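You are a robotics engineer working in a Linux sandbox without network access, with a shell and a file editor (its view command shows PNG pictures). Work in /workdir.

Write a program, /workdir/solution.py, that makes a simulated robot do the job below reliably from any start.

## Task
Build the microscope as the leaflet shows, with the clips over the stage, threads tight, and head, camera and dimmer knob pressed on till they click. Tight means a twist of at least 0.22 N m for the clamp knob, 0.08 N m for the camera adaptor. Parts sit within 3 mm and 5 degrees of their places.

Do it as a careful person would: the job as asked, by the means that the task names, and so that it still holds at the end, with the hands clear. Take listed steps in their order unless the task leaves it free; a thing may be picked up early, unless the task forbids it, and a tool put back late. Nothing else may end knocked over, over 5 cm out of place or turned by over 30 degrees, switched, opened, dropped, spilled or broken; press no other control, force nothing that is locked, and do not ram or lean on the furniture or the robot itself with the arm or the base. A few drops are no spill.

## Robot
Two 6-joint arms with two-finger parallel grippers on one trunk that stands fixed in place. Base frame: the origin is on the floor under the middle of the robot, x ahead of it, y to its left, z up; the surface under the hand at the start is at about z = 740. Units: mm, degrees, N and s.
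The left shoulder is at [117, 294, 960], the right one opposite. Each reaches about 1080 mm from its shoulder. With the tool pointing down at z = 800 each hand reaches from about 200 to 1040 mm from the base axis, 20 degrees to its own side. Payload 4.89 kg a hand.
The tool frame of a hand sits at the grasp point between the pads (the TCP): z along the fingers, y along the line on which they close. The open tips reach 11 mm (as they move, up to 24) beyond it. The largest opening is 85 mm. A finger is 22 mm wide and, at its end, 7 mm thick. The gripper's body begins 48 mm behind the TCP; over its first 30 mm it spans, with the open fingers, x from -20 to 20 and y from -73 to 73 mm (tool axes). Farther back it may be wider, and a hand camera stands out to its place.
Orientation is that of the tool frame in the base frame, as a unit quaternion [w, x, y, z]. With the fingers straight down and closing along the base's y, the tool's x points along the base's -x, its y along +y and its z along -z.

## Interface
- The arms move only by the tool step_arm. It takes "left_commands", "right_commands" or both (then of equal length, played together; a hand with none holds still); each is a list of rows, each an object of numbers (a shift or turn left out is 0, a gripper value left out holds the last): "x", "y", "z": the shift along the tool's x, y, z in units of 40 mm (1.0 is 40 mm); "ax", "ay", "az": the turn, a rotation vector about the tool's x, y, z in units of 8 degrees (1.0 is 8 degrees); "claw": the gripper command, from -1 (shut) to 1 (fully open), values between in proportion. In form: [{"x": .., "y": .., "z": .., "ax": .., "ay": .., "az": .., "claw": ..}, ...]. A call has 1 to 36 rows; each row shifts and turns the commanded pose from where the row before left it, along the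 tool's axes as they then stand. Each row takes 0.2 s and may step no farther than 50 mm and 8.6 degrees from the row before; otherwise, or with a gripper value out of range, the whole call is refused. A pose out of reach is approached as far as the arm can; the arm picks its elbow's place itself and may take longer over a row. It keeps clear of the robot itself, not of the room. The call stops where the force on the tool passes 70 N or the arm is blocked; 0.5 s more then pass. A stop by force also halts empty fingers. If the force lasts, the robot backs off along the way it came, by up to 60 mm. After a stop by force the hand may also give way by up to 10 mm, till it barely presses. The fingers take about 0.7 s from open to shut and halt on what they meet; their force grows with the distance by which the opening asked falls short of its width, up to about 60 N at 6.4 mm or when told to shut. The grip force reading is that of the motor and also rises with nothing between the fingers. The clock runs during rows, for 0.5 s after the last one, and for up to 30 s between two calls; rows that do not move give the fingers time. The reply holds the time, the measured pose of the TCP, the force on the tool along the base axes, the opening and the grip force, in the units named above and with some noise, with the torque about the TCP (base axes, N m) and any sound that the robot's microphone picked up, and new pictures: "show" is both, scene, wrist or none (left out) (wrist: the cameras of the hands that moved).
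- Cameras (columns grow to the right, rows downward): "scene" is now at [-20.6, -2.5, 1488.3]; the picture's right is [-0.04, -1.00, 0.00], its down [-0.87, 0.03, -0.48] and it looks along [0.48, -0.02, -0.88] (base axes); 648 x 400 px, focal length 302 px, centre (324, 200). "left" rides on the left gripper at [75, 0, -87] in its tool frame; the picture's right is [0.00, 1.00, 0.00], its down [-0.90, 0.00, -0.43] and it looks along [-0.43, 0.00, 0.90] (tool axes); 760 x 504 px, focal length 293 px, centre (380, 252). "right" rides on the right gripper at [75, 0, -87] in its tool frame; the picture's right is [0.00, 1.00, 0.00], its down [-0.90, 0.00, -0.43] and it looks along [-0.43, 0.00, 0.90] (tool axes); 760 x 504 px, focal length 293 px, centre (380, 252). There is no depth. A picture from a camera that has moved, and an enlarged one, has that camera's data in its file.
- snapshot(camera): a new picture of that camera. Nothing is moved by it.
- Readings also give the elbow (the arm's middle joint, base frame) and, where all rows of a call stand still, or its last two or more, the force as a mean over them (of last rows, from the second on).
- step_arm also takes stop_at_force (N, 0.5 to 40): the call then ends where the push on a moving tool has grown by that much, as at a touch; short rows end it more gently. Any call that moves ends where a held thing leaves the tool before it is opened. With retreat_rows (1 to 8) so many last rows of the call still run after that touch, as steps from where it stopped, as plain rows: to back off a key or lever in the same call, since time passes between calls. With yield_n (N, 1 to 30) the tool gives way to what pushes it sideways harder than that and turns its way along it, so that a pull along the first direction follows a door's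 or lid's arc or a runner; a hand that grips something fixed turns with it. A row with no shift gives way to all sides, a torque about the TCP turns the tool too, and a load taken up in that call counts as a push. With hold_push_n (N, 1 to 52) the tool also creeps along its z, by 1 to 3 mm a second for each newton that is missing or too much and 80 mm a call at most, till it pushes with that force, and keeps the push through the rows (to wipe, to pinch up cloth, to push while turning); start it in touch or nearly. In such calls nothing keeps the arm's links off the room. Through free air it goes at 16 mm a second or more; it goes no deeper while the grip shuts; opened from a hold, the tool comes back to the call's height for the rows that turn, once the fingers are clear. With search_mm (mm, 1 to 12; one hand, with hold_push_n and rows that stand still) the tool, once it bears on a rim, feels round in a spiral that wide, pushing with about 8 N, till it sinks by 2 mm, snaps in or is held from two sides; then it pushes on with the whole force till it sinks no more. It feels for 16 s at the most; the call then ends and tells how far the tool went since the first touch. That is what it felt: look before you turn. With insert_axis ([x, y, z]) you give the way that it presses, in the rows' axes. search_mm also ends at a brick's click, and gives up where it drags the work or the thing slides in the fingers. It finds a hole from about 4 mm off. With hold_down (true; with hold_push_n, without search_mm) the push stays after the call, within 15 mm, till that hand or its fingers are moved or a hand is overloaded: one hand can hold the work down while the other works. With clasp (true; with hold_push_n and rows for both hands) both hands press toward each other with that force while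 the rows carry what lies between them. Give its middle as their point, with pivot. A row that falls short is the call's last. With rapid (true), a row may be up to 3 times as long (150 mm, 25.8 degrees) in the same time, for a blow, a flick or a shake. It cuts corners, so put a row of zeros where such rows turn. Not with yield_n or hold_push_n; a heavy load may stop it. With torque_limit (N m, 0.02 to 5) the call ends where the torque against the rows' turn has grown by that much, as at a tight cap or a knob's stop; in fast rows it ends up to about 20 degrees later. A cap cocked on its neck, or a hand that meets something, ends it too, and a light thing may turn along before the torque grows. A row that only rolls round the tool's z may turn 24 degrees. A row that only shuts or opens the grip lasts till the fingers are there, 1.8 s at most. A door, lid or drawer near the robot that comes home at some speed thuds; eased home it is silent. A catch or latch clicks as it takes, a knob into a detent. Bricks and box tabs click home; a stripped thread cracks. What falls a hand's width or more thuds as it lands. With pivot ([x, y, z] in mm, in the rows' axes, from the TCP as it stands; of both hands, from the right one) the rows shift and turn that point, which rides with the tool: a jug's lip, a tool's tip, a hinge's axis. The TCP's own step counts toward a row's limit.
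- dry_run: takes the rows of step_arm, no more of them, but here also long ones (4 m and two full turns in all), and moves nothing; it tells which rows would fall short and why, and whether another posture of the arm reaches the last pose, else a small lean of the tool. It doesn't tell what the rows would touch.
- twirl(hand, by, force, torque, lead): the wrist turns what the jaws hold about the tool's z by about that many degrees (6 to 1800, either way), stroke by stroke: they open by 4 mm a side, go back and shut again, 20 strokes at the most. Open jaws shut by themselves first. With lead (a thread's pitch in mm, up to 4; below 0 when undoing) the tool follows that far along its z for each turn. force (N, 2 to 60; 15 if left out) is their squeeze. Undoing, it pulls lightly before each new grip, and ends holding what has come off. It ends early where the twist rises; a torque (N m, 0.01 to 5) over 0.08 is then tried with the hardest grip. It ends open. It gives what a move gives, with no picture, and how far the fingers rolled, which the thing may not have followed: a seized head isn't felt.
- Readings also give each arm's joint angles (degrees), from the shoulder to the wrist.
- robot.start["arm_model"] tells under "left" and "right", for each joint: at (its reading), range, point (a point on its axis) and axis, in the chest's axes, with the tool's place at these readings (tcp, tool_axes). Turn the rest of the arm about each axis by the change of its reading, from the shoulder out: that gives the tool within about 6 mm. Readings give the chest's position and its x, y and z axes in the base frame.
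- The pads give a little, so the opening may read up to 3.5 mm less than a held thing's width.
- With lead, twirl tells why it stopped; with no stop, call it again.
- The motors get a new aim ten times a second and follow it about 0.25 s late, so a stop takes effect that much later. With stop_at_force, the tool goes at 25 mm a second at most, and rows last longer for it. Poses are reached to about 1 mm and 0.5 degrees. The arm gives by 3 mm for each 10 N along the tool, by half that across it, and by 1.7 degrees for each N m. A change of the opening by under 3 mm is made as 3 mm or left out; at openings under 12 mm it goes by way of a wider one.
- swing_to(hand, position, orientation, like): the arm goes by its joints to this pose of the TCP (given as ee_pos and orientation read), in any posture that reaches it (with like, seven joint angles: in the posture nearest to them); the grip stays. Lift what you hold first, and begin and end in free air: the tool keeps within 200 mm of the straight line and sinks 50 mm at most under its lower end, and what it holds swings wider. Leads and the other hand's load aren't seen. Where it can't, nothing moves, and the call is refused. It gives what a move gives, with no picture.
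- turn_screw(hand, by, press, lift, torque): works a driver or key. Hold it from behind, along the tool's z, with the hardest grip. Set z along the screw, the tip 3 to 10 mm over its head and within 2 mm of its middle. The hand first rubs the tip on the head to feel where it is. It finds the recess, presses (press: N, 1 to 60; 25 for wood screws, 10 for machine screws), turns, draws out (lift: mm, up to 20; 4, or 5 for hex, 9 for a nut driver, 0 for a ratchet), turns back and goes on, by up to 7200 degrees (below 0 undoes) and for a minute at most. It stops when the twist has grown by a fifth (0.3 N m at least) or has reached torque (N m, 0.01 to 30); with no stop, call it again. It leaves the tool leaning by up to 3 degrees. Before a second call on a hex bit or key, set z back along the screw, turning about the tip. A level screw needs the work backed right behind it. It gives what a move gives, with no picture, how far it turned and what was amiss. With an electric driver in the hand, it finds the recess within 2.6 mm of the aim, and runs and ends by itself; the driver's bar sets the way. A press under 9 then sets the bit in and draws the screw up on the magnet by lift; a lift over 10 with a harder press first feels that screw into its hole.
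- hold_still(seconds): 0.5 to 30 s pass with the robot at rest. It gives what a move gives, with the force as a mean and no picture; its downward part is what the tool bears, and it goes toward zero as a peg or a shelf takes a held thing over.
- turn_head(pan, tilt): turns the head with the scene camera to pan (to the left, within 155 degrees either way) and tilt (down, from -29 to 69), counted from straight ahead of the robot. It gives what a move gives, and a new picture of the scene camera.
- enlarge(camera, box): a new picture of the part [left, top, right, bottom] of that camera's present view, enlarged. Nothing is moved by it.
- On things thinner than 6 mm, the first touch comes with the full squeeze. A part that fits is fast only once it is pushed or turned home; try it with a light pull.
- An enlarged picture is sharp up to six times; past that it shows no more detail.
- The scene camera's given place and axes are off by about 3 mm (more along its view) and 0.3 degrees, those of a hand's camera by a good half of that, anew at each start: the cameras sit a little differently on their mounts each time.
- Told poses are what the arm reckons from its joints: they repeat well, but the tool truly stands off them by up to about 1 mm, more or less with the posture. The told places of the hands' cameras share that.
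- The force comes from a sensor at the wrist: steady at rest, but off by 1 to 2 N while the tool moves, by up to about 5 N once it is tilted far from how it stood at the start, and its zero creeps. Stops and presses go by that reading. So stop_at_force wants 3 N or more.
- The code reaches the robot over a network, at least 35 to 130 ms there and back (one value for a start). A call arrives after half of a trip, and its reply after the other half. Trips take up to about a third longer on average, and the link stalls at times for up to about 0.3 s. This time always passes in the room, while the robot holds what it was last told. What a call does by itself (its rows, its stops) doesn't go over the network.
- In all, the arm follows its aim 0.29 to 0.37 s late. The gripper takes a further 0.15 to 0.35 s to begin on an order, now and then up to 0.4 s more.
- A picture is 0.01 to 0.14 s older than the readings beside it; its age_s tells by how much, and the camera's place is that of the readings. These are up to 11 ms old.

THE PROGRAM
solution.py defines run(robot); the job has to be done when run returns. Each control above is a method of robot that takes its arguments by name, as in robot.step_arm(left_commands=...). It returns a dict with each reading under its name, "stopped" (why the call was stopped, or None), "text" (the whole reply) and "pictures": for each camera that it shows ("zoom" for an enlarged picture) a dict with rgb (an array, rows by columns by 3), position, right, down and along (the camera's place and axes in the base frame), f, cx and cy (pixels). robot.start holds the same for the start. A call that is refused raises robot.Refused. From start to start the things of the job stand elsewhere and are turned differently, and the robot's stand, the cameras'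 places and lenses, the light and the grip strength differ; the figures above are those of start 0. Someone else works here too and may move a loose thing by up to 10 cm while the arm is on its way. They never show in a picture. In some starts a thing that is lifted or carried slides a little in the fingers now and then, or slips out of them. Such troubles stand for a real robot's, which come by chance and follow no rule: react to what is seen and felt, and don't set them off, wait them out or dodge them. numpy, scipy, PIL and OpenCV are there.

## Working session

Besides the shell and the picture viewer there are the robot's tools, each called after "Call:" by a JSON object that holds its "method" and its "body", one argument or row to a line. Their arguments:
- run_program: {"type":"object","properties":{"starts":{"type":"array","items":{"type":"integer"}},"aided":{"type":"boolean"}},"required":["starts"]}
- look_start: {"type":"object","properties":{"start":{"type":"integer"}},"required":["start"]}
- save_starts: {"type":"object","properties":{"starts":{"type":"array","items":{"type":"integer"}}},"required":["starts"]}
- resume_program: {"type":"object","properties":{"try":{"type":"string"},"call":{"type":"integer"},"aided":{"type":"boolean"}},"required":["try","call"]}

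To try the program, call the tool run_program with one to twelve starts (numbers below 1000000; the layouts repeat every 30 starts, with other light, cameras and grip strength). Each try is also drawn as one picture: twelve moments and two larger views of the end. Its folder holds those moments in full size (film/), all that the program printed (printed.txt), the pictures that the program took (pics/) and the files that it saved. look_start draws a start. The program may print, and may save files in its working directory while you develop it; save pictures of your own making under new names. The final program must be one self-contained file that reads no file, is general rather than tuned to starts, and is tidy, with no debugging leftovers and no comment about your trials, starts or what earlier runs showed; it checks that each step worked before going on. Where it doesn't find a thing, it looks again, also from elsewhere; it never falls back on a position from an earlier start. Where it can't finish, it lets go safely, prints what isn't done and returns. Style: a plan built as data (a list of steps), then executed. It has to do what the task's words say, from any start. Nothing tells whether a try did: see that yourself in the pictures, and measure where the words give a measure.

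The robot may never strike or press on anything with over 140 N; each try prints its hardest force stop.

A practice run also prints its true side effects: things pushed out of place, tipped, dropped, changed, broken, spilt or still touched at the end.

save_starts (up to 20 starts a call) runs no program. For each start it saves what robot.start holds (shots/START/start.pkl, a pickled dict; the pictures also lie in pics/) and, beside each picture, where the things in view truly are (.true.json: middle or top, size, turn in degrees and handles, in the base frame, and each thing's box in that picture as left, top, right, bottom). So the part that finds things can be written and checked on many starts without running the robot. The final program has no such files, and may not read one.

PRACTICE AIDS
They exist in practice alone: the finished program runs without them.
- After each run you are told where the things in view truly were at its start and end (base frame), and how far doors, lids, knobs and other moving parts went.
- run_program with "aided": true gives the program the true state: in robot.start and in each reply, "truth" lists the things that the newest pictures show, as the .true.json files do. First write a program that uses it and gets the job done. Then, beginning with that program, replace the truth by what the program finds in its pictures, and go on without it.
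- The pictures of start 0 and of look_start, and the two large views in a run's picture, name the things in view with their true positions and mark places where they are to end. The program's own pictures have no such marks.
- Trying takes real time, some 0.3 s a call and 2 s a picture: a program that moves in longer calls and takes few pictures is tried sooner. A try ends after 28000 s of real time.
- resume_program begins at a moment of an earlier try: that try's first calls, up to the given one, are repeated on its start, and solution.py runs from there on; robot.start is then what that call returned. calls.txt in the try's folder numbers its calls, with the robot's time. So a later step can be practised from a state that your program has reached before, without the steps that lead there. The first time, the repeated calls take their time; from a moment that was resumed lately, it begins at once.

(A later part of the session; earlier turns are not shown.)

```bash
cd /workdir && cat src/l_job.py
```

```text
# ---------------------------------------------------------------------------
# Doing the steps
# ---------------------------------------------------------------------------

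SEATED = 2.3        # a part that is no higher than this above its seat sits in it,
ASKEW = 3.0         # unless it leans by more than this
PITCH = 1.25
CLICK = "snap"      # what the microphone calls it


def span_for(shape):
    return float(np.clip(2.2 * shape.radius + 50, 100, 200))


def on_the_table(part):
    """Where to look first for a part that has fallen."""
    return moved(part.T, (TABLE_TOP + 20 - part.middle[2]) * Z)


class Job(Scheme):
    def __init__(self, robot):
        super().__init__(robot)
        self.todo = list(PLAN)
        self.part = self.move = None        # the part at hand, and how it is being moved
        self.fast = False                   # it has been pressed home, or its thread is tight
        self.presses = 0
        self.falls = []                     # where parts have fallen
        self.doubts = []

    def note(self, *words, **things):
        pass

    # -- Looking

    def screens_for(self, place, part=None):
        """The things that may hide some of a part, where it is or at another place."""
        return [body for body in self.others(part or place) if body.shape.spacing <= 3 and body.near(place, 60)]

    def restock(self, views=(), spurned=()):
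        self.take_stock([step.shape.name for step in self.todo], views, spurned)

    def examine(self, part, views):
        """Add close pictures of a loose part to the views till they show just how it lies; False if they don't."""
        for _ in range(2):
            views += self.look_round(part.middle, 2, 150 + part.shape.radius, span_for(part.shape) + 50,
                                     eyes=[view.eye for view in views], part=part)
            seen = bool(views) and self.recognise(part, views)
            self.note("inspect", seen, views=views, bodies=[part])
            if seen:
                return True
        return False

    def inspect(self, step):
        """Choose a loose part for the step, and find out just how it lies."""
        for attempt in range(6):
            parts = [part for part in self.loose if part.shape is step.shape]
            if self.part not in parts:
                self.part = min(parts, key=lambda part: np.linalg.norm(part.middle - self.mouth(step)), default=None)
            views = []
            if self.part is not None and self.examine(self.part, views):
                return
            if self.part is not None and attempt % 2 == 0 and self.seek(self.part):
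                continue
            if self.part is None:
                self.part = Body(step.shape, self.base.T)
                self.loose.append(self.part)
            if attempt > 3 or not self.seek_aloft(self.part):
                self.restock(views)
        raise Missing(f"no {step.shape.name} is to be seen")

    def sight(self, arm, part, point):
        """Close pictures of a part at the microscope, which is first put where the arm's camera shows it."""
        views, span = [], span_for(part.shape) + 10
        for looker in [looker for looker in (arm, arm.other) if not looker.parked and looker.faces(point)]:
            close = looker.look(point, span + 10 * len(views))
            if views:
                views.append(self.line_up(close, [part], point))
                continue
            wide = looker.look((point + self.base.middle) / 2, 330)
            fit = self.track([wide], [part], self.base.middle, math.inf, 10.0, level(5, 2))
            if fit.support < FAINT and fit.count > 30:
                raise Displaced("the microscope is no longer where it was")
            self.track([close], [part], point, 50, 4.0, level(1.2, 0.5))
            views.append(close)
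        return views

    def see_load(self, arm, views):
        """Find how the part lies between the fingers; it may have slid."""
        held, tool, hold = arm.held, arm.tool, self.move.hold
        shape, screens, spin = held.shape, self.screens_for(held), np.eye(4)
        if hold.soft:
            shape = shape.squashed((arm.opening + 0.3) / hold.width)
            spin = inverse(held.T) @ frame(held.T[:3, 2], tool[:3, 1], held.T[:3, 3])
        pinch = apply(tool, (0, 0, tip_reach(arm.opening) - 5))
        down = -unit(Z - tool[2, 1] * tool[:3, 1])
        across = np.cross(down, tool[:3, 1])
        slides = np.array([moved(turned(held.T, turn(tool[:3, 1], tip), pinch), sunk * down + aside * across)
                           for tip in range(-24, 25, 6) for aside in range(-4, 5, 2) for sunk in range(-6, 19, 2)])
        search = Search(views, self.tops())
        search.assume(self.bodies)
        slides = [*slides[np.argsort(-search.marks(held.shape, slides)[0])[:5]],
                  *(moved(held.T, sunk * down) for sunk in range(0, 21, 4))]
        shifts = np.array((1.0, 0.3 if hold.soft else 0.7, 1.2))
        roll = 3.0 if hold.across == ALL_ROUND and not hold.soft else 0.7
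        kept = fit_edges(shape, held.T @ spin, views, screens, 3.0, slack(shifts, (0.5, 0.8, roll), tool))
        fits = [fit_edges(shape, T @ spin, views, screens, 3.0, slack(1.7 * shifts, (0.7, 3.0, roll), tool))
                for T in slides]
        slid = max(fits, key=lambda fit: fit.support)
        fit = slid if slid.support > (1.2 if len(views) > 1 else 1.6) * kept.support else kept
        self.note("load", [round(f.support, 2) for f in (kept, *fits)], fit.count, apply(fit.T, shape.middle) - held.middle, tool[:3, :3].T @ rotvec(fit.T @ inverse(held.T @ spin)), views=views, bodies=[Body(shape, fit.T), *screens], prior=held)
        if fit.support < 0.13 and fit.count > 60:
            raise Trouble(f"the {shape.name} doesn't show between the fingers")
        arm.load.T = inverse(tool) @ fit.T @ inverse(spin)

    def at_seat(self, step):
        """Whether the part at hand was last seen or left at its seat."""
        return self.part is not None and np.linalg.norm((apply(self.part.T, (step.axis, 0, 0)) - self.mouth(step))[:2]) < 25

    def see_at_seat(self, step):
        """How high above its seat pictures show the part at hand; None if it isn't there."""
        if not self.at_seat(step):
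            return None
        part, shape, joint = self.part, step.shape, (step.axis, 0, 0)
        arm = self.nearest_arm(part.middle) if self.move is None else self.move.arm
        for attempt in range(3):
            spin = turn(Z, heading(part.T[:3, 0]) - heading(self.seat(step)[:3, 0]))
            if attempt and not self.look_round(apply(self.seat(step), shape.middle), 1, 170 + shape.radius, 300, arm,
                                               [(arm.tool @ arm.camera.seat)[:3, 3]], part):
                break
            views = self.sight(arm, part, apply(self.seat(step) @ spin, shape.middle))
            if not views:
                continue
            seat = self.seat(step)
            seat = seat @ spin if step.swivels else min(shape.copies(seat), key=lambda T: gap(T, part.T)[1])
            screens, pivot = self.screens_for(Body(shape, seat), part), apply(seat, joint)
            fits = [fit_edges(shape, shift(z=height) @ seat, views, screens, 3.0,
                              slack((0.5, 0.5, 1.5), (0.7, 0.7, 5.0 if step.swivels else 1.5)), pivot=pivot)
                    for height in np.linspace(0, step.depth, 2 + min(int(step.depth / 5), 6))]
            fit = max(fits, key=lambda fit: fit.support * (1.15 if fit is fits[0] else 1.0))
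            leaning = max((fit_edges(shape, turned(fit.T, turn(axis, 4), pivot), views, screens, 3.0,
                                     slack((0.7, 0.7, 1.5), (2.0, 2.0, 1.5)), pivot=pivot) for axis in (X, Y, -X, -Y)),
                          key=lambda fit: fit.support)
            self.note("check", [round(f.support, 2) for f in fits], fit.count, apply(fit.T, joint) - pivot, rotvec(fit.T @ inverse(seat)), "lean", leaning.support, angle(leaning.T[:3, 2], Z), views=views, bodies=[Body(shape, fit.T), *screens])
            if leaning.support > max(1.2 * fit.support, 0.3) and fit.count > 40 and angle(leaning.T[:3, 2], Z) > ASKEW:
                part.T = leaning.T
            elif fit.support > 0.22 and fit.count > 40:
                yaw = turn(Z, heading(fit.T[:3, 0]) - heading(seat[:3, 0]))
                part.T = shift(z=apply(fit.T, joint)[2] - pivot[2]) @ turned(seat, yaw, pivot)
            else:
                continue
            search = Search(views, self.tops())
            search.assume(self.others(part))
            height = apply(part.T, joint)[2] - pivot[2]
            self.note("colours", search.rate(part).merit, height)
            if height > -SEATED and search.rate(part).merit > Search.BELIED:
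                return height
        part.T = on_the_table(part)
        return None

    def see_swivelled(self, step, part):
        """By how many degrees a part that sits in its hole points off its place; its far end tells."""
        shape, screens, views = part.shape, self.screens_for(part), []
        far_end = np.linalg.norm(shape.edges[:, :2], axis=1) > shape.radius / 3
        for _ in range(3):
            views += [self.line_up(view, [part], part.middle) for view in self.look_round(
                part.middle, 2, 200, 170, eyes=[view.eye for view in views], part=part)]
            if not views:
                break
            seat, search = self.seat(step), Search(views, self.tops())
            search.assume(self.others(part))
            spins = np.array([seat @ turn(Z, yaw) for yaw in range(0, 360, 3)])
            marks = search.marks(shape, spins)[0]
            peaks = np.flatnonzero(marks == ndimage.maximum_filter1d(marks, 9, mode="wrap"))
            fits = [fit_edges(shape, T, views, screens, 3.0, slack(0.5, (0.3, 0.3, 5.0)), pivot=seat[:3, 3]).T
                    for T in (part.T, *spins[peaks[np.argsort(-marks[peaks])[:3]]])]
            supports = [support_for(Body(shape, T), views, screens, far_end) for T in fits]
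            by = wrap(heading(fits[np.argmax(supports)][:3, 0]) - heading(seat[:3, 0]))
            self.note("review", np.round(supports, 2), by, views=views, bodies=[Body(shape, seat @ turn(Z, by))])
            if max(supports) > 0.28:
                part.T = seat @ turn(Z, by)
                return abs(by)
        raise Trouble(f"it doesn't show which way the {step.name} points")

    # -- Handling

    def take(self, move):
        arm, part, shape = move.arm, self.part, self.part.shape
        self.move = move
        self.note("move", move=move)
        arm.other.park()
        arm.travel(part.T @ move.grasp @ shift(z=-BACK), move.opening)
        view = arm.look(part.middle, span_for(shape))
        fit = fit_edges(shape, part.T, [view], self.screens_for(part), 2.5, slack(0.6, 0.7))
        self.note("hover", fit.support, fit.T[:3, 3] - part.T[:3, 3], gap(fit.T, part.T)[1], views=[view], bodies=[Body(shape, fit.T)])
        if fit.support < (0.12 if self.mishaps else 0.17) and fit.count > 40:
            raise Trouble(f"the {shape.name} is no longer where it was")
        part.T = fit.T
        grasp = part.T @ move.grasp
        arm.ease(grasp @ shift(z=-28), 50)
        arm.ease(grasp, stop_at_force=8)
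        if gap(arm.tool, grasp)[0] > 2.5:
            raise Hindered(f"the fingers met something on their way to the {shape.name}")
        width = arm.grip(move.hold.closed)
        self.note("grip", width, move.hold.width, arm.read("gripper_force"), arm.read("force"))
        if not move.hold.fits(width):
            arm.grip(move.opening)
            raise Trouble(f"the fingers did not close on the {shape.name} as expected")
        self.loose.remove(part)
        arm.load = Body(shape, inverse(arm.tool) @ part.T)
        arm.load.T[1, 3] -= apply(arm.load.T @ move.hold.at, (0, 0, (move.hold.low + move.hold.high) / 2))[1]

    def draw_out(self, by):
        """Lift the held part, unless it resists."""
        arm = self.move.arm
        if arm.slide(moved(arm.aim, by * Z), 25, stop_at_force=8)["stopped"]:
            arm.slide(arm.tool, 25)
            self.let_go()
            raise Trouble(f"the {self.part.shape.name} sticks where it is")

    def let_go(self):
        """Open the fingers a little and draw back; the part counts as loose again."""
        arm = self.move.arm
        self.part.T, arm.load = arm.held.T, None
        self.loose.append(self.part)
        arm.grip(self.move.hold.opened(NARROW))
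        arm.slide(arm.aim @ shift(z=-BACK), 60)

    def put_down(self, goal):
        arm = self.move.arm
        arm.travel(shift(z=HOVER) @ goal @ inverse(arm.load.T))
        if not arm.ease(shift(z=8) @ goal @ inverse(arm.load.T), 20, stop_at_force=4)["stopped"]:
            arm.ease(shift(z=-1.5) @ goal @ inverse(arm.load.T), 10, stop_at_force=4)
        self.let_go()

    def carry(self, goal):
        """Bring the load to a pose. It is kept low, and rises only beside the microscope, far from the table's edges."""
        arm = self.move.arm
        start, load = arm.aim, arm.held.middle
        spots = apply(self.base.T, [(x, side * y, 0) for x in (10, 50, 90) for side in (1, -1) for y in (120, 150, 190)])
        if goal[2, 3] > start[2, 3] + 70 and np.linalg.norm((spots - load)[:, :2], axis=1).min() > 40:
            stops = np.array([moved(start, (*(spot - load)[:2], rise)) for spot in spots for rise in (0, 25, 50)])
            way, rest = (np.linalg.norm((stops - T)[:, :2, 3], axis=1) for T in (start, goal))
            self.go_to_best(arm, stops[way < way.min() + 120], (way + rest + 2 * stops[:, 2, 3])[way < way.min() + 120])
        arm.travel(goal)

    def insert(self, step, spin):
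        """Bring the held part down into its seat, as far as a light push takes it; False if it stays out."""
        arm = self.move.arm

        def tool_at(height):
            return shift(z=height) @ self.seat(step) @ spin @ inverse(arm.load.T)

        def height():
            return float(apply(arm.held.T, (step.axis, 0, 0))[2] - self.seat(step)[2, 3])

        self.carry(tool_at(step.depth + HOVER))
        held, mouth = arm.held, self.mouth(step)
        stops = [tool_at(0) @ turn(Z, yaw) for yaw in range(0, 360, 60 if step.torque else 360)]
        marks = np.concatenate([held.skin[::len(held.shape.skin) // 16], np.tile(mouth + 3 * Z, (6, 1))])
        self.watch(arm, marks, [*stops, tool_at(0) @ shift(z=-BACK - 30)])
        views = self.sight(arm, held, (mouth + held.middle) / 2)
        if views:
            self.see_load(arm, views)
        if not arm.ease(tool_at(step.depth + 6), 25, stop_at_force=5)["stopped"]:
            arm.ease(tool_at(max(step.depth - 18, -1)), 10, stop_at_force=5)
        self.note("touch", height(), step.depth, arm.read("force"))
        entered = max(step.depth - SEATED, step.depth / 2)
        enough = entered if step.clicks or step.torque else min(entered, SEATED)
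        for width in (0, 3, 6) if height() < entered else (3, 6):
            if width:
                arm.play([], wait=3, hold_push_n=10, search_mm=width, insert_axis=[float(v) for v in -arm.tool[2, :3]])
                self.note("searched", height(), arm.read("force"))
            if height() < entered and not step.torque:
                arm.slide(moved(arm.aim, -(height() + 8) * Z), 25 if height() > 20 else 10, stop_at_force=14)
                self.note("down", height(), arm.read("force"))
            if height() < enough:
                return True
        arm.slide(moved(arm.aim, (step.depth + HOVER - height()) * Z), 30)
        return False

    def screw(self, step):
        """Turn the held part till the twist at the wrist is half as much again as its thread needs."""
        arm = self.move.arm
        for _ in range(3):
            reply = self.call("twirl", hand=arm.side, by=1260, force=25, torque=1.5 * step.torque, lead=PITCH)
            arm.aim = arm.tool
            self.note("twirl", arm.held.T[2, 3] - self.seat(step)[2, 3], arm.read("moment"))
            self.fast = "rose to the torque" in reply["text"]
            if self.fast or "hold nothing" in reply["text"]:
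                break

    def press(self, step):
        """Press the part home with the finger tips: a soft one lightly on its rim, others till they click."""
        opening, force, speeds, beyond = (0, 40, (8, 16, 25), 20) if step.clicks else (24, 5, (5,), self.presses - 0.4)
        arm, top = self.move.arm, apply(self.seat(step), (0, 0, step.press))
        above = frame(-Z, (self.move.goal @ self.move.grasp)[:3, 1], top + (step.depth + 4 + tip_reach(opening)) * Z)
        arm.travel(moved(above, 25 * Z))
        arm.grip(opening)
        self.presses += 1
        for speed in speeds:
            arm.ease(above, 40)
            arm.ease(moved(above, -(step.depth + 4 + beyond) * Z), speed, stop_at_force=force)
            self.note("pressed", arm.tool[2, 3] - tip_reach(opening) - top[2], self.sounds, arm.read("force"))
            if CLICK in self.sounds:
                break
        arm.slide(moved(above, 15 * Z), 50)
        arm.grip(WIDEST)

    def take_at_seat(self, step):
        for slant in sorted({min(step.slant, 15), step.slant}):
            move = Planner(self, self.part, [self.part.T], step.shape.copies(self.seat(step)), 2.0, slant).best()
            if move is not None:
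                return self.take(move)
        raise Trouble(f"there is no room to turn the {step.name}")

    def tighten(self, step, height):
        """Take a threaded part anew and screw it on; if it has bound too high, it is first turned back."""
        self.take_at_seat(step)
        if self.fast and height > SEATED:
            self.call("twirl", hand=self.move.arm.side, by=-360 * max(step.depth - height, 1) / PITCH, force=25, lead=-PITCH)
        self.screw(step)
        self.let_go()

    def swivel(self, step):
        """Turn a part in its hole till it points as it should."""
        self.take_at_seat(step)
        self.draw_out(2.5)
        arm, seat = self.move.arm, self.seat(step)
        by = wrap(heading(seat[:3, 0]) - heading(arm.held.T[:3, 0]))
        arcs = [np.array([turned(arm.aim, turn(Z, yaw), seat[:3, 3]) for yaw in np.linspace(0, way, 2 + int(abs(way) / 6))])
                for way in (by, by - math.copysign(360, by))]
        costs = [np.abs(np.diff(arm.joints(arc), axis=0)).sum()
                 + 1e3 * (np.minimum(hand_room(arc, arm.opening, self.bodies), arm.elbow_room(arc, self.bodies)) < 0).sum()
                 for arc in arcs]
        arm.play(arcs[np.argmin(costs)][1:])
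        arm.slide(moved(arm.aim, -8 * Z), 10, stop_at_force=8)
        self.let_go()

    def bring(self, step, height=None):
        """Take the part at hand (from so high in its seat) and put it in, or else down where it can be taken better."""
        move, seat = self.plan_move(step, self.part), self.seat(step)
        self.take(move)
        self.draw_out(30 if height is None else step.depth + HOVER - height)
        self.fast, self.presses, self.sounds = False, 0, ""
        if gap(move.goal, seat)[0] > 1:
            self.put_down(move.goal)
            return
        if not any(self.insert(step, inverse(seat) @ move.goal) for _ in range(2)):
            raise Trouble(f"the {step.name} would not go in")
        if step.torque:
            self.screw(step)
        self.let_go()

    def make_room(self):
        """Put a neighbour of the part at hand aside; False if there is none that can be moved."""
        gaps = {other: other.distance(self.part.skin).min() for other in without(self.loose, [self.part])}
        for other in sorted(gaps, key=gaps.get):
            move = gaps[other] < 40 and self.examine(other, []) and self.plan_aside(other)
            if move:
                self.part = other
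                self.take(move)
                self.draw_out(30)
                self.put_down(move.goal)
                return True
        return False

    # -- Working through the plan

    def advance(self, step):
        """Look how far the step has got, and do what comes next; True if nothing is left to do."""
        height = self.see_at_seat(step)
        if height is None:
            self.inspect(step)
            self.bring(step)
            return False
        self.fast |= step.clicks and CLICK in self.sounds
        entered = height < step.depth - SEATED
        sits = height < SEATED and angle(self.part.T[:3, 2], Z) < ASKEW
        if entered and step.press and self.presses < 3 and not (sits and (self.fast or not step.clicks)):
            self.press(step)
        elif entered and step.torque and not (sits and self.fast):
            self.tighten(step, height)
        elif not sits:
            self.bring(step, height)
        elif step.swivels and self.see_swivelled(step, self.part) > 2.5:
            self.swivel(step)
        else:
            return True
        return False

    def recover(self, step, troubles):
        """Get the hands empty and clear after the last of the troubles, and avoid the same move from now on."""
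        trouble, move = troubles[-1], self.move
        self.note("TROUBLE", trouble)
        if move is not None:
            self.mishaps += [(move.arm, T @ move.grasp) for T in (move.start, move.goal)]
        for arm in self.arms:
            if arm.load is not None and isinstance(trouble, Dropped):
                self.let_go()
                self.part.T = on_the_table(self.part)
                self.falls.append(self.part.middle)
            elif arm.load is None and arm.room(arm.aim[None])[0] < 15:
                arm.slide(arm.aim @ shift(z=-BACK), 50)
        if isinstance(trouble, Displaced):
            self.find_microscope()
        if move is not None and move.arm.load is not None:
            self.put_down(move.start)
        again = sum(type(earlier) is type(trouble) for earlier in troubles) % 2 == 0
        if again and isinstance(trouble, Hindered) and not self.at_seat(step):
            self.restock()
        if again and isinstance(trouble, Cramped) and not self.make_room():
            self.restock(spurned=[self.part])

    def do(self, step, part=None):
        self.part, self.move, self.mishaps = part, None, []
        self.fast, self.presses, self.sounds = False, 0, ""
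        troubles, handled = [], 0
        for _ in range(16):
            try:
                if len(troubles) > handled:
                    handled = len(troubles)
                    self.recover(step, troubles)
                if self.advance(step):
                    break
            except Exception as trouble:
                if isinstance(trouble, Missing) and any(isinstance(earlier, Missing) for earlier in troubles):
                    raise
                troubles.append(trouble)
        else:
            raise Trouble(troubles[-1] if troubles else f"the {step.name} doesn't come to sit as it should")
        if step.clicks and not self.fast:
            self.doubts.append(f"the {step.name} was pressed hard and looks home, but no click was heard")
        self.part.T[2, 3] = self.seat(step)[2, 3]
        self.loose.remove(self.part)
        self.built[step.name] = self.part

    def prepare(self):
        for attempt in range(3):
            try:
                self.find_base()
                self.calibrate()
                self.restock()
                return
            except Trouble as trouble:
                self.note("prepare", trouble)
                if attempt == 2:
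                    raise

    def review(self):
        """After a fall near them, and at the end, turn back the parts that have been knocked round."""
        falls, self.falls = self.falls, []
        for step in [step for step in PLAN if step.swivels and step.name in self.built]:
            part = self.built[step.name]
            if not self.todo or any(np.linalg.norm((fall - part.middle)[:2]) < 150 for fall in falls):
                try:
                    if self.see_swivelled(step, part) > 3.5:
                        self.loose.append(self.built.pop(step.name))
                        self.do(step, part)
                except Trouble as trouble:
                    self.withdraw()
                    self.doubts.append(f"the {step.name} may have been knocked round, and {trouble}")

    def work(self):
        while self.todo:
            self.do(self.todo[0])
            self.todo.pop(0)
            self.review()

    def withdraw(self):
        """Leave nothing in the hands, and the hands clear of the bench."""
        for arm in self.arms:
            with suppress(Trouble):
                if arm.load is not None:
                    self.put_down(self.move.start)
            with suppress(Trouble):
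                if arm.load is not None:
                    arm.slide(moved(arm.aim, (TABLE_TOP - arm.held.bounds[0][2]) * Z), 25, stop_at_force=4)
                    self.let_go()
        for arm in self.arms:
            with suppress(Trouble):
                arm.park()


def run(robot):
    job = Job(robot)
    try:
        job.prepare()
        job.work()
    except Exception as trouble:
        job.note("TROUBLE", trouble)
        print(f"Stopped: {trouble}. Not done: {', '.join(step.name for step in job.todo)}.")
    else:
        print("The microscope is built.")
    job.withdraw()
    for doubt in job.doubts:
        print(f"Not certain: {doubt}.")
```

```bash
cd /workdir && cat dev/t7.py dev/st.py dev/lg.sh dev/sum.sh dev/v.py dev/ed.py; cat dev/hooks.py
```

```text
exec(open('/workdir/dev/st.py').read())
import re
cases=[]
for d in sorted(glob.glob('/workdir/runs/01[6-9]_start*')):
    run=os.path.basename(d);step=''
    for l in open(d+'/log.txt'):
        if l.startswith('== '): step=l
        m=re.search(r' inspect (True|False) \[[^]]*\] ([\d.]+) .*\[(\d+)\]$',l.strip())
        if m and (m.group(1)=='True' or run=='019_start35' and int(m.group(3))<46) and (float(m.group(2))>10 or 'clip' in step or RNG.random()<.1): cases.append((run,int(m.group(3))))
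k=int(sys.argv[1])
def own(body,rival,views,screens):
    wanted=cKDTree(apply(rival.T,rival.shape.edges)).query(apply(body.T,body.shape.edges))[0]>2.0
    return support_for(body,views,screens,wanted)
for run,n in cases[k::2]:
    job=restore(run,f'n{n:03d}');P=pickle.load(open(f'/workdir/runs/{run}/n{n:03d}.pkl','rb'))
    part=job.noted[0];shape=part.shape
    if shape.flips: continue
    c=[t for t in P['truth'] or [] if t['name']==shape.name and 'centre' in t]
    t=min(c,key=lambda t:np.linalg.norm(part.middle-t['centre'])) if c else {}
    others=[b for b in job.bodies if not(b.shape is shape and np.linalg.norm(b.T[:3,3]-part.T[:3,3])<1)]
    screens=[b for b in others if b.near(part,60)]
    search=Search(job.views,job.tops());search.assume(others)
    a=fit_edges(shape,part.T,job.views,screens,3.);b=fit_edges(shape,turned(a.T,turn(a.T[:3,0],180),apply(a.T,shape.balance)),job.views,screens,4.)
    A,B=Body(shape,a.T),Body(shape,b.T);ga,gb=search.rate(A),search.rate(B)
    print(f"{shape.name:14s} {run[:3]}_{run[9:]} {n} v{len(job.views)} tilt {angle(a.T[:3,2],Z):.0f}/{t.get('tilt')} sup {a.support:.2f} {b.support:.2f} merit {ga.merit:.2f} {gb.merit:.2f} own {own(A,B,job.views,screens):.2f} {own(B,A,job.views,screens):.2f}",flush=True)
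exec(open('/workdir/dev/lib.py').read())
class _R:
    def __init__(s,start): s.start=start
def restore(run,name):
    k=int(run.split('start')[1]);S=pickle.load(open(f'/workdir/runs/{run}/{name}.pkl','rb'));P=S
    if 'job' in S: S=S['job']
    job=Job(_R(pickle.load(open(f'/workdir/shots/{k%30}/start.pkl' if not os.path.exists(f'/workdir/runs/{run}/start.pkl') else f'/workdir/runs/{run}/start.pkl','rb'))))
    B=lambda x:Body(KIT[x[0]],x[1].copy())
    job.furniture=[B(x) for x in S['furniture']];job.loose=[B(x) for x in S['loose']];job.built={k:B(x) for k,x in S['built'].items()}
    cams={c.name:c for c in (job.head,job.arms[0].camera,job.arms[1].camera)}
    for c,(m,t,s) in zip(cams.values(),S['mounts']): c.mount,c.tint,c.seat=m,t,s
    job.todo=[s for s in PLAN if s.name in S['todo']];job.state.update(S['state'])
    for a,aim,l in zip(job.arms,S['aims'],S['loads']): a.aim=aim;a.load=l and B(l)
    job.views=[]
    shapes={s.name:s for s in (FINGER,INNER_LINK,OUTER_LINK,PALM)}
    for v in P.get('views',[]):
        w=View.__new__(View);w.rgb=cv2.imdecode(v['png'],1);w.camera=cams[v['cam']];w.told=v['told'];w.f=v['f'];w.centre=v['centre'];w.size=np.array(w.rgb.shape[1::-1]);w.screens=[Body(shapes[n],T) for n,T in v['screens']]
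        job.views.append(w)
    job.noted=[B(x) for x in P.get('bodies',[])];job.words=P.get('words')
    return job
def why_room(arm,T,opening=None):
    job=arm.rig;poses=T[None];q,ok=arm.chain.solve(poses);balls=arm.chain.balls(q);mv=arm.chain.ball_joints>0;other=arm.other.bodies()
    print('q',q[0].round(),ok,'links/things',clearance(balls[:,mv],arm.chain.ball_radii[mv]+10,job.bodies,35),'links/other',clearance(balls[:,mv],arm.chain.ball_radii[mv]+10,other,35),'hand/other',clearance(apply(poses,HAND_BALLS[:,:3]),HAND_BALLS[:,3]+10,other,35),'self',arm.chain.self_clearance(balls,poses)-15,'hand',hand_room(poses,arm.opening if opening is None else opening,[*job.bodies,*job.stand],arm.load))
#!/bin/bash
# dev/lg.sh RUN [from [to]]
sed -E 's/stopped in row ([0-9]+) \([a-z]+ hand\): the force on the tool changed by as much as was asked[^|]*\|.*(heard: .*)?/touch@\1/; s/(left|right) joints allow a turn about the tool.s z of: \[[^]]*\]( \/ )?//; s/  +/ /g' runs/$1/log.txt | grep -v '^ *\(File\|~\|\^\|Traceback\|self\.\|try\|job\.\|raise\)' | cut -c1-${W:-260} | sed -n "${2:-1},${3:-\$}p"
#!/bin/bash
# dev/sum.sh NNN
for d in $(ls -d /workdir/runs/$1_start* | sort -t t -k3 -n); do echo "=== $(basename $d) $(grep '^== ' $d/log.txt | tail -n1) | $(tail -n1 $d/log.txt) | $(cat $d/printed.txt | tr '\n' ' ' | cut -c1-200)"; awk '/^== /{s=$2} /TROUBLE|stock|JOLT|LAY|prepare|microscope|Error|heard: (thud|crack)|thud/{print "  [" s "]" $0}' $d/log.txt | cut -c1-${W:-150}; done
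# dev/v.py RUN n n n ... -> tmp/a.png
import sys,glob,cv2,numpy as np,os
ims=[];run=None
for a in sys.argv[1:]:
    if '_start' in a: run=a
    else: ims+=[cv2.imread(f) for f in sorted(glob.glob(f'/workdir/runs/{run}/n{int(a):03d}_*.jpg'))]
w=int(os.environ.get('W',506));cols=int(os.environ.get('C',3))
ims=[cv2.resize(i,(w,w*504//760),interpolation=cv2.INTER_AREA) for i in ims]
while len(ims)%cols: ims.append(ims[0]*0)
cv2.imwrite('/workdir/tmp/a.png',np.vstack([np.hstack(ims[i:i+cols]) for i in range(0,len(ims),cols)]))
def sub(f,a,b):
    f='/workdir/'+f;s=open(f).read();assert s.count(a)==1,(f,a,s.count(a));open(f,'w').write(s.replace(a,b))
def cut(f,a,z,b):
    """replace from the start of a up to the start of z"""
    f='/workdir/'+f;s=open(f).read();assert s.count(a)==1,(f,a,s.count(a));i=s.index(a);k=s.index(z,i+1) if z else len(s);open(f,'w').write(s[:i]+b+s[k:])
import pickle,time,os,json,traceback,re
np.set_printoptions(precision=2,suppress=True,linewidth=200)
_K=int(os.getcwd().split('start')[-1]);_CFG=json.load(open('/workdir/tmp/cfg.json'));_LOG=open('log.txt','w');_N=[0,0];_T0=time.time();_TR=[]
def _f(w): return f'{w:.2f}' if isinstance(w,(float,np.floating)) else '('+' '.join(map(_f,w))+')' if isinstance(w,tuple) else str(w)
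def _log(*w): print(*map(_f,w),file=_LOG,flush=True)
_call=Rig.call
def call(self,control,**a):
    _N[0]+=1;r=_call(self,control,**a)
    if control not in('enlarge','turn_head'):
        opts={k:v for k,v in a.items() if not k.endswith('commands') and k!='insert_axis'}
        open('texts.txt','a').write(f'#{_N[0]} {control} {opts}\n{r["text"]}\n')
        extra=[l for l in r['text'].split('\n') if l.strip() and not re.match(r'(t|left_[\w ]*|right_[\w ]*|chest [\w ]*|head pan, tilt):',l)]
        extra=[l for l in extra if not re.match(r'(Executed|Played) \d+ (of \d+ )?rows?\.$',l)]
        extra=[l for l in extra if not re.search('joints allow|changed by as much|stops so far',l)]
        if extra: _log('   #',_N[0],control,*opts.values(),'|',' / '.join(extra)[:520])
    return r
Rig.call=call
def _overlay(view,bodies):
    im=(255*(view.rgb/255.)**.75).astype('u1')
    for b,c in zip(bodies,[(255,0,255)]+[(0,255,0)]*60):
        t=Trace(b,view,[s for s in bodies if s is not b],1,250)
        if t.count:
            for p in view.project(apply(b.T,t.local))[0]: cv2.circle(im,(int(p[0]*16),int(p[1]*16)),20,c,-1,cv2.LINE_AA,4)
    return im
def _state(self):
    return dict(furniture=[(b.shape.name,b.T) for b in self.furniture],loose=[(b.shape.name,b.T) for b in self.loose],built={k:(b.shape.name,b.T) for k,b in self.built.items()},
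      mounts=[(c.mount,c.tint,c.seat) for c in(self.head,self.arms[0].camera,self.arms[1].camera)],aims=[a.aim for a in self.arms],todo=[s.name for s in self.todo],call=_N[0],
      loads=[a.load and (a.load.shape.name,a.load.T) for a in self.arms],state={k:x for k,x in self.state.items() if k not in('pictures','text','truth')})
def note(self,*words,views=(),bodies=(),move=None,prior=None):
    if move is not None:
        m=move;words+=(m.arm.side,'w',m.hold.width,'open',m.opening,'cost',m.cost,'slants',slant_of(np.array([m.start@m.grasp,m.goal@m.grasp])).round(),'tip',apply(m.grasp,[0,0,tip_reach(m.hold.width)]).round(1),'cam',round(heading((m.goal@m.grasp)[:3,0])),'to',m.goal[:3,3].round(),round(angle(m.goal[:3,2],Z)))
    if words[0]=='inspect': words+=(bodies[0].middle.round(1),round(angle(bodies[0].T[:3,2],Z),1))
    if words[0] in('load','check','hover','inspect') and len(bodies):
        c=[t for t in self.state.get('truth') or [] if t['name']==bodies[0].shape.name and 'centre' in t];mid=sum(bodies[0].bounds)/2
        if c: t=min(c,key=lambda t:np.linalg.norm(mid-t['centre']));words+=('ERR',(mid-t['centre']).round(1),'tilt',round(angle(bodies[0].T[:3,2],Z)),t.get('tilt'),*(['yaw',round(wrap(heading(bodies[0].T[:3,0])-t.get('yaw',t.get('turn',0))-90,bodies[0].shape.symmetry),1)] if bodies[0].shape.symmetry and bodies[0].T[2,2]>.9 else []),*(['PRIOR',(sum(prior.bounds)/2-t['centre']).round(1)] if prior else []))
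    if len(views):
        _N[1]+=1;words+=(f'[{_N[1]}]',)
        for i,v in enumerate(views):
            im=_overlay(v,list(bodies));cv2.putText(im,f'{_N[1]} {words[0]} {self.todo[0].name if self.todo else ""}',(5,28),0,.9,(255,255,0),2);cv2.imwrite(f'n{_N[1]:03d}_{i}.jpg',im[:,:,::-1])
        pickle.dump(dict(words=words,truth=self.state.get('truth'),prior=prior and prior.T,job=_state(self),bodies=[(b.shape.name,b.T) for b in bodies],views=[dict(cam=v.camera.name,png=cv2.imencode('.png',v.rgb)[1],told=v.told,f=v.f,centre=v.centre,screens=[(s.shape.name,s.T) for s in v.screens if s.shape.name!='link']) for v in views]),open(f'n{_N[1]:03d}.pkl','wb'))
    _log(f' {self.state["t"]:.0f}s',*words)
    if words[0]=='TROUBLE':
        if not isinstance(words[1],Trouble): _log(''.join(traceback.format_exception(words[1])))
        _TR.append(1);pickle.dump(_state(self),open(f't{len(_TR):02d}.pkl','wb'))
        if len(_TR)>_CFG.get('troubles',10): raise _Enough
Job.note=note
def _restore(job,S):
    B=lambda x:Body(KIT[x[0]],x[1].copy())
    job.furniture=[B(x) for x in S['furniture']];job.loose=[B(x) for x in S['loose']];job.built={k:B(x) for k,x in S['built'].items()}
    for c,(m,t,s) in zip((job.head,job.arms[0].camera,job.arms[1].camera),S['mounts']): c.mount,c.tint,c.seat=m,t,s
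    job.todo=[s for s in PLAN if s.name in S['todo']]
_do=Job.do
class _Enough(BaseException): pass
def do(self,step,part=None):
    if part is not None: _log('== redo',step.name);return _do(self,step,part)
    i=PLAN.index(step);pickle.dump(_state(self),open(f's{i:02d}.pkl','wb'))
    if i>=_CFG.get('stop',99): raise _Enough
    if _CFG.get('bail') and self.state['t']>_CFG['bail']: raise _Enough
    _log(f'== {i} {step.name} call {_N[0]} t {self.state["t"]:.0f} real {time.time()-_T0:.0f}');return _do(self,step)
Job.do=do
_ts=Bench.take_stock
def take_stock(self,names,views=(),spurned=()):
    _TR.append(1) if len(names)<20 else 0
    if len(_TR)>_CFG.get('troubles',10): raise _Enough
    _ts(self,names,views,spurned);_log(' stock',len(self.loose),'of',len(names),f't {self.state["t"]:.0f}',[(p.shape.name,*map(int,p.middle),round(angle(p.T[:3,2],Z))) for p in self.loose if p.T[2,2]<.97],[b.shape.name for b in self.furniture[4:]])
Bench.take_stock=take_stock
_prepare=Job.prepare
def prepare(self):
    path=f'/workdir/tmp/ready{_K}.pkl'
    if _CFG.get('resume'):
        S=pickle.load(open(_CFG['resume'],'rb'));_restore(self,S);self.state.update(self.robot.real_start);_N[0]=S['call']
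        for a,aim in zip(self.arms,S['aims']): a.aim=aim
    elif _CFG.get('cached') and os.path.exists(path):
        for arm in self.arms: arm.slide(moved(arm.aim,max(0.,1150-arm.aim[2,3])*Z),200)
        self.clear_the_view();_restore(self,pickle.load(open(path,'rb')));self.face(self.middle)
    else:
        _prepare(self);pickle.dump(_state(self),open(path,'wb'))
    if 'only' in _CFG: self.todo=[PLAN[i] for i in _CFG['only']]
Job.prepare=prepare
_sight=Job.sight;_J=dict(_CFG.get('jolt',{}))
def sight(self,arm,part,point):
    if _J.get(str(_K))==PLAN.index(self.todo[0]):
        _J.clear();M=moved(turned(np.eye(4),turn(Z,12),self.base.middle),(50,-40,0));_log('JOLT')
        for b in self.built.values(): b.T=M@b.T
    return _sight(self,arm,part,point)
Job.sight=sight
_review=Job.review;_W=dict(_CFG.get('twist',{}))
def review(self):
    w=_W.get(str(_K))
    if w and len(PLAN)-len(self.todo)==w[0]:
        _W.clear();step=PLAN[w[1]];true=step.seat;part=self.built.pop(step.name);self.loose.append(part);_log('TWIST')
        step.seat=true@turn(Z,w[2]);self.part=part;self.move=None
        try: self.swivel(step)
        except Trouble as e: _log('twist failed',e)
        step.seat=true;self.loose.remove(part);self.built[step.name]=part;part.T=self.seat(step);self.falls.append(self.base.middle)
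    _review(self)
Job.review=review
_plan=Scheme.plan_move;_C=dict(_CFG.get('cramp',{}));_CN=[0]
def plan_move(self,step,part):
    if _C.get(str(_K))==PLAN.index(step) and _CN[0]<2: _CN[0]+=1;raise Cramped('test')
    return _plan(self,step,part)
Scheme.plan_move=plan_move
_bring=Job.bring;_L={i:u for i,u in _CFG.get('lay',{}).get(str(_K),[])}
def bring(self,step,height=None):
    u=_L.pop(PLAN.index(step),None)
    if u is None: return _bring(self,step,height)
    part=self.part;m=Planner(self,part,[part.T],self.stations(part,align(unit(u),Z),self.free_spots(part),2.),HOVER).best();_log('LAY',u,m and m.cost)
    if m is None: return
    self.take(m);m.arm.slide(moved(m.arm.aim,30*Z),40);self.put_down(m.goal)
Job.bring=bring
_insert=Job.insert;_P={i:u for i,u in _CFG.get('perch',{}).get(str(_K),[])}
def insert(self,step,spin):
    u=_P.pop(PLAN.index(step),None)
    if u is None: return _insert(self,step,spin)
    arm=self.move.arm;goal=shift(*u)@self.seat(step)@spin@inverse(arm.load.T);_log('PERCH',u)
    self.carry(shift(z=45)@goal);arm.slide(goal,20,stop_at_force=4);raise Dropped('test')
Job.insert=insert
_run=run
def run(robot):
    if not _CFG.get('resume'): pickle.dump({k:v for k,v in robot.start.items() if k!='truth'},open('start.pkl','wb'))
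    if _CFG.get('resume'):
        class R:
            start=pickle.load(open(f'/workdir/shots/{_K}/start.pkl','rb'));real_start=robot.start;Refused=robot.Refused
            def __getattr__(s,k): return getattr(robot,k)
        r=R()
    else: r=robot
    try: _run(r)
    except _Enough: pass
    except Exception: _log(traceback.format_exc());print(traceback.format_exc()[-300:])
```

```bash
cd /workdir && bash dev/lg.sh 019_start18 | awk '/^== 12 /,/^== 13 /' | cut -c1-230 | head -120
```

```text
== 12 camera adaptor call 501 t 1214 real 1583
 1228s inspect True [ 557.7 -232.5 764.1] 91.00 [66]
 1228s move right w 28 open 42.00 cost 13.49 slants [46. 45.] tip [-3.3 -3.1 11. ] cam 163 to [ 771. -279. 749.] 0
 1234s hover 0.42 [ 0.14 -0.27 -0.44] 0.33 [67]
 1237s TROUBLE the fingers met something on their way to the camera adaptor
 1244s inspect True [ 557.7 -232.6 763.9] 90.80 [68]
 1244s move right w 28 open 42.00 cost 13.59 slants [31. 60.] tip [-5.4 -2.6 15. ] cam 85 to [ 771. -279. 749.] 0
 1253s hover 0.46 [-0.08 0.04 -0.44] 0.55 [69]
 1256s TROUBLE the fingers met something on their way to the camera adaptor
 stock 8 of 8 t 1314 [('camera adaptor', 558, -232, 762, 90)] ['scrap tray', 'tube rack', 'eyepiece rack', 'head rack', 'clip rack']
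 1332s inspect True [ 557.7 -232.3 764.2] 90.90 [70]
 1332s move right w 28 open 42.00 cost 16.60 slants [46. 45.] tip [ 3.7 -2.6 11. ] cam -125 to [ 771. -279. 749.] 0
 1340s hover 0.42 [ 0.29 -0.11 -0.47] 0.16 [71]
 1342s TROUBLE the fingers met something on their way to the camera adaptor
 1349s inspect True [ 557.5 -232.6 763.9] 90.80 [72]
 1349s move right w 28 open 42.00 cost 16.61 slants [31. 60.] tip [-4.8 -3.6 15. ] cam 97 to [ 576. -235. 749.] 0
 1359s hover 0.45 [ 0.01 0.1 -0.44] 0.55 [73]
 1362s TROUBLE the fingers met something on their way to the camera adaptor
 stock 8 of 8 t 1422 [('camera adaptor', 558, -232, 762, 89)] ['scrap tray', 'tube rack', 'eyepiece rack', 'head rack', 'clip rack']
 1440s inspect True [ 557.6 -232.8 763.6] 90.70 [74]
 1440s move right w 28 open 42.00 cost 19.55 slants [31. 60.] tip [-5.2 -3. 15. ] cam 60 to [ 771. -279. 749.] 0
 1451s hover 0.46 [-0.11 0.34 -0.11] 0.40 [75]
 1454s TROUBLE the fingers met something on their way to the camera adaptor
 1460s inspect True [ 557.7 -232.4 763.9] 90.20 [76]
 1460s move right w 28 open 42.00 cost 19.66 slants [45. 45.] tip [-4.2 -1.6 11. ] cam -100 to [ 771. -279. 749.] 0
 1468s hover 0.43 [ 0.17 -0.12 -0.37] 0.18 [77]
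 1470s TROUBLE the fingers met something on their way to the camera adaptor
 stock 8 of 8 t 1531 [('camera adaptor', 558, -233, 762, 89)] ['scrap tray', 'tube rack', 'eyepiece rack', 'head rack', 'clip rack']
 1549s inspect True [ 557.7 -233. 763.5] 90.70 [78]
 1549s move right w 28 open 42.00 cost 3.45 slants [1. 0.] tip [ 2.5 1.6 16. ] cam -167 to [ 593. -231. 763.] 90
 1563s hover 0.45 [-0.49 0.59 -0. ] 0.30 [79]
 1569s grip 26.80 28 35.8 [-0.4 -3.7 11.7]
 1589s inspect True [ 577.2 -235.8 764.5] 90.00 [80]
 1589s move right w 28 open 42.00 cost 13.39 slants [30. 60.] tip [ 5. 3.4 15. ] cam 124 to [ 771. -279. 749.] 0
 1595s hover 0.49 [ 0.22 -0.41 -0.2 ] 0.17 [81]
 1598s TROUBLE the fingers met something on their way to the camera adaptor
 1605s inspect True [ 577.4 -235.8 764.2] 90.50 [82]
 1605s move right w 28 open 42.00 cost 19.21 slants [34. 60.] tip [ 2.6 1.5 13.3] cam 180 to [ 576. -235. 749.] 0
 1611s hover 0.46 [ 0.13 -0.06 -0.28] 0.19 [83]
 1616s grip 27.60 28 37.2 [-1.4 1.3 9.4]
 1618s TROUBLE the camera adaptor slipped out of the right hand
 1627s inspect True [ 571.1 -230.1 764.2] 90.60 [84]
 1627s move right w 28 open 42.00 cost 18.58 slants [34. 60.] tip [ 1. 2.8 13.3] cam 71 to [ 576. -235. 749.] 0
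 1633s hover 0.53 [ 0.08 -0.02 -0.13] 0.34 [85]
 1635s TROUBLE the fingers met something on their way to the camera adaptor
 stock 8 of 8 t 1698 [('camera adaptor', 571, -230, 762, 90)] ['scrap tray', 'tube rack', 'eyepiece rack', 'head rack', 'clip rack']
 1715s inspect True [ 571. -231.1 763.7] 89.10 [86]
 1715s move left w 28 open 42.00 cost 4.42 slants [1. 0.] tip [-3. 0.1 16. ] cam 37 to [487. 175. 763.] 90
 1735s hover 0.47 [-2.18 -0.04 -0.84] 0.60 [87]
 1739s TROUBLE the fingers met something on their way to the camera adaptor
 1758s inspect True [ 570.9 -231. 763.7] 89.60 [88]
 1758s move left w 28 open 42.00 cost 4.40 slants [0. 0.] tip [-3. 0.1 16. ] cam -142 to [487. 175. 763.] 90
 1779s hover 0.49 [-1.8 -0.05 0.26] 0.95 [89]
 1784s grip 26.80 28 36.5 [-0.4 0. 6.2]
 1808s inspect True [498.9 186.8 763.2] 90.40 [90]
 1808s move left w 28 open 42.00 cost 13.51 slants [45. 45.] tip [-3. 0.3 11. ] cam -156 to [500. 200. 749.] 0
 1816s hover 0.47 [ 0.17 0.27 -0.16] 0.19 [91]
 1821s grip 27.60 28 45.8 [-4.4 1. -4.2]
 1841s inspect True [499.5 200. 765.9] 0.60 [92]
 1841s move left w 28 open 42.00 cost 3.54 slants [1. 0.] tip [0. 0. 7.] cam 149 to [469. -24. 937.] 0
 1846s hover 0.49 [ 0.09 -0.01 -0.12] 0.04 [93]
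 1851s grip 28.10 28 45.6 [ 0. -1.2 0.1]
 # 827 step_arm 8 | stopped in row 6 (left hand): the held thing left the tool; the commanded pose is now the measured one
 1853s TROUBLE the camera adaptor slipped out of the left hand
 1861s inspect True [499. 200.4 766.8] 0.50 [94]
 1861s move left w 28 open 42.00 cost 3.49 slants [1. 0.] tip [0. 0. 7.] cam -58 to [469. -24. 937.] 0
 1872s hover 0.42 [ 0.19 -0.02 -0.21] 0.49 [95]
 1877s grip 27.60 28 46.2 [ 1.2 -1.3 0.1]
 1889s track 0.49 419 [-2.96 -2.06 0. ] 0.21
 1889s track 0.28 88 [-0.67 0.56 0. ] 0.10
 1889s line up 0.46 306 [2.34 0.57 0.93]
 1889s load [0.51, 0.33, 0.51, 0.51, 0.19, 0.19, 0.51, 0.51, 0.13, 0.12, 0.11, 0.1] 485 [-0. 0.41 -0.29] [0.04 0.28 0.01] [96]
 1896s touch 3.25 8.50 [0.4 0. 0.7]
 # 849 twirl left 1260 25 0.12 1.25 | fingers rolled: 1054.0 / strokes: 8 / stopped: the twist at the wrist rose to the torque asked for
 1973s twirl 1.15 [ 0.2 -0.01 -0.05]
 1976s track 0.49 374 [0.77 0.78 0. ] 0.03
 1976s track 0.51 128 [ 0.12 -0.6 0. ] 0.22
 1976s line up 0.51 230 [1.71 0.39 0.83]
 1976s check [0.53, 0.53, 0.12] 612 [-0.33 0.06 -0.1 ] [0.21 0.03 0.09] lean 0.53 0.68 [97]
 1976s colours 0.28 -0.10
== 13 camera call 854 t 1976 real 2328
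```

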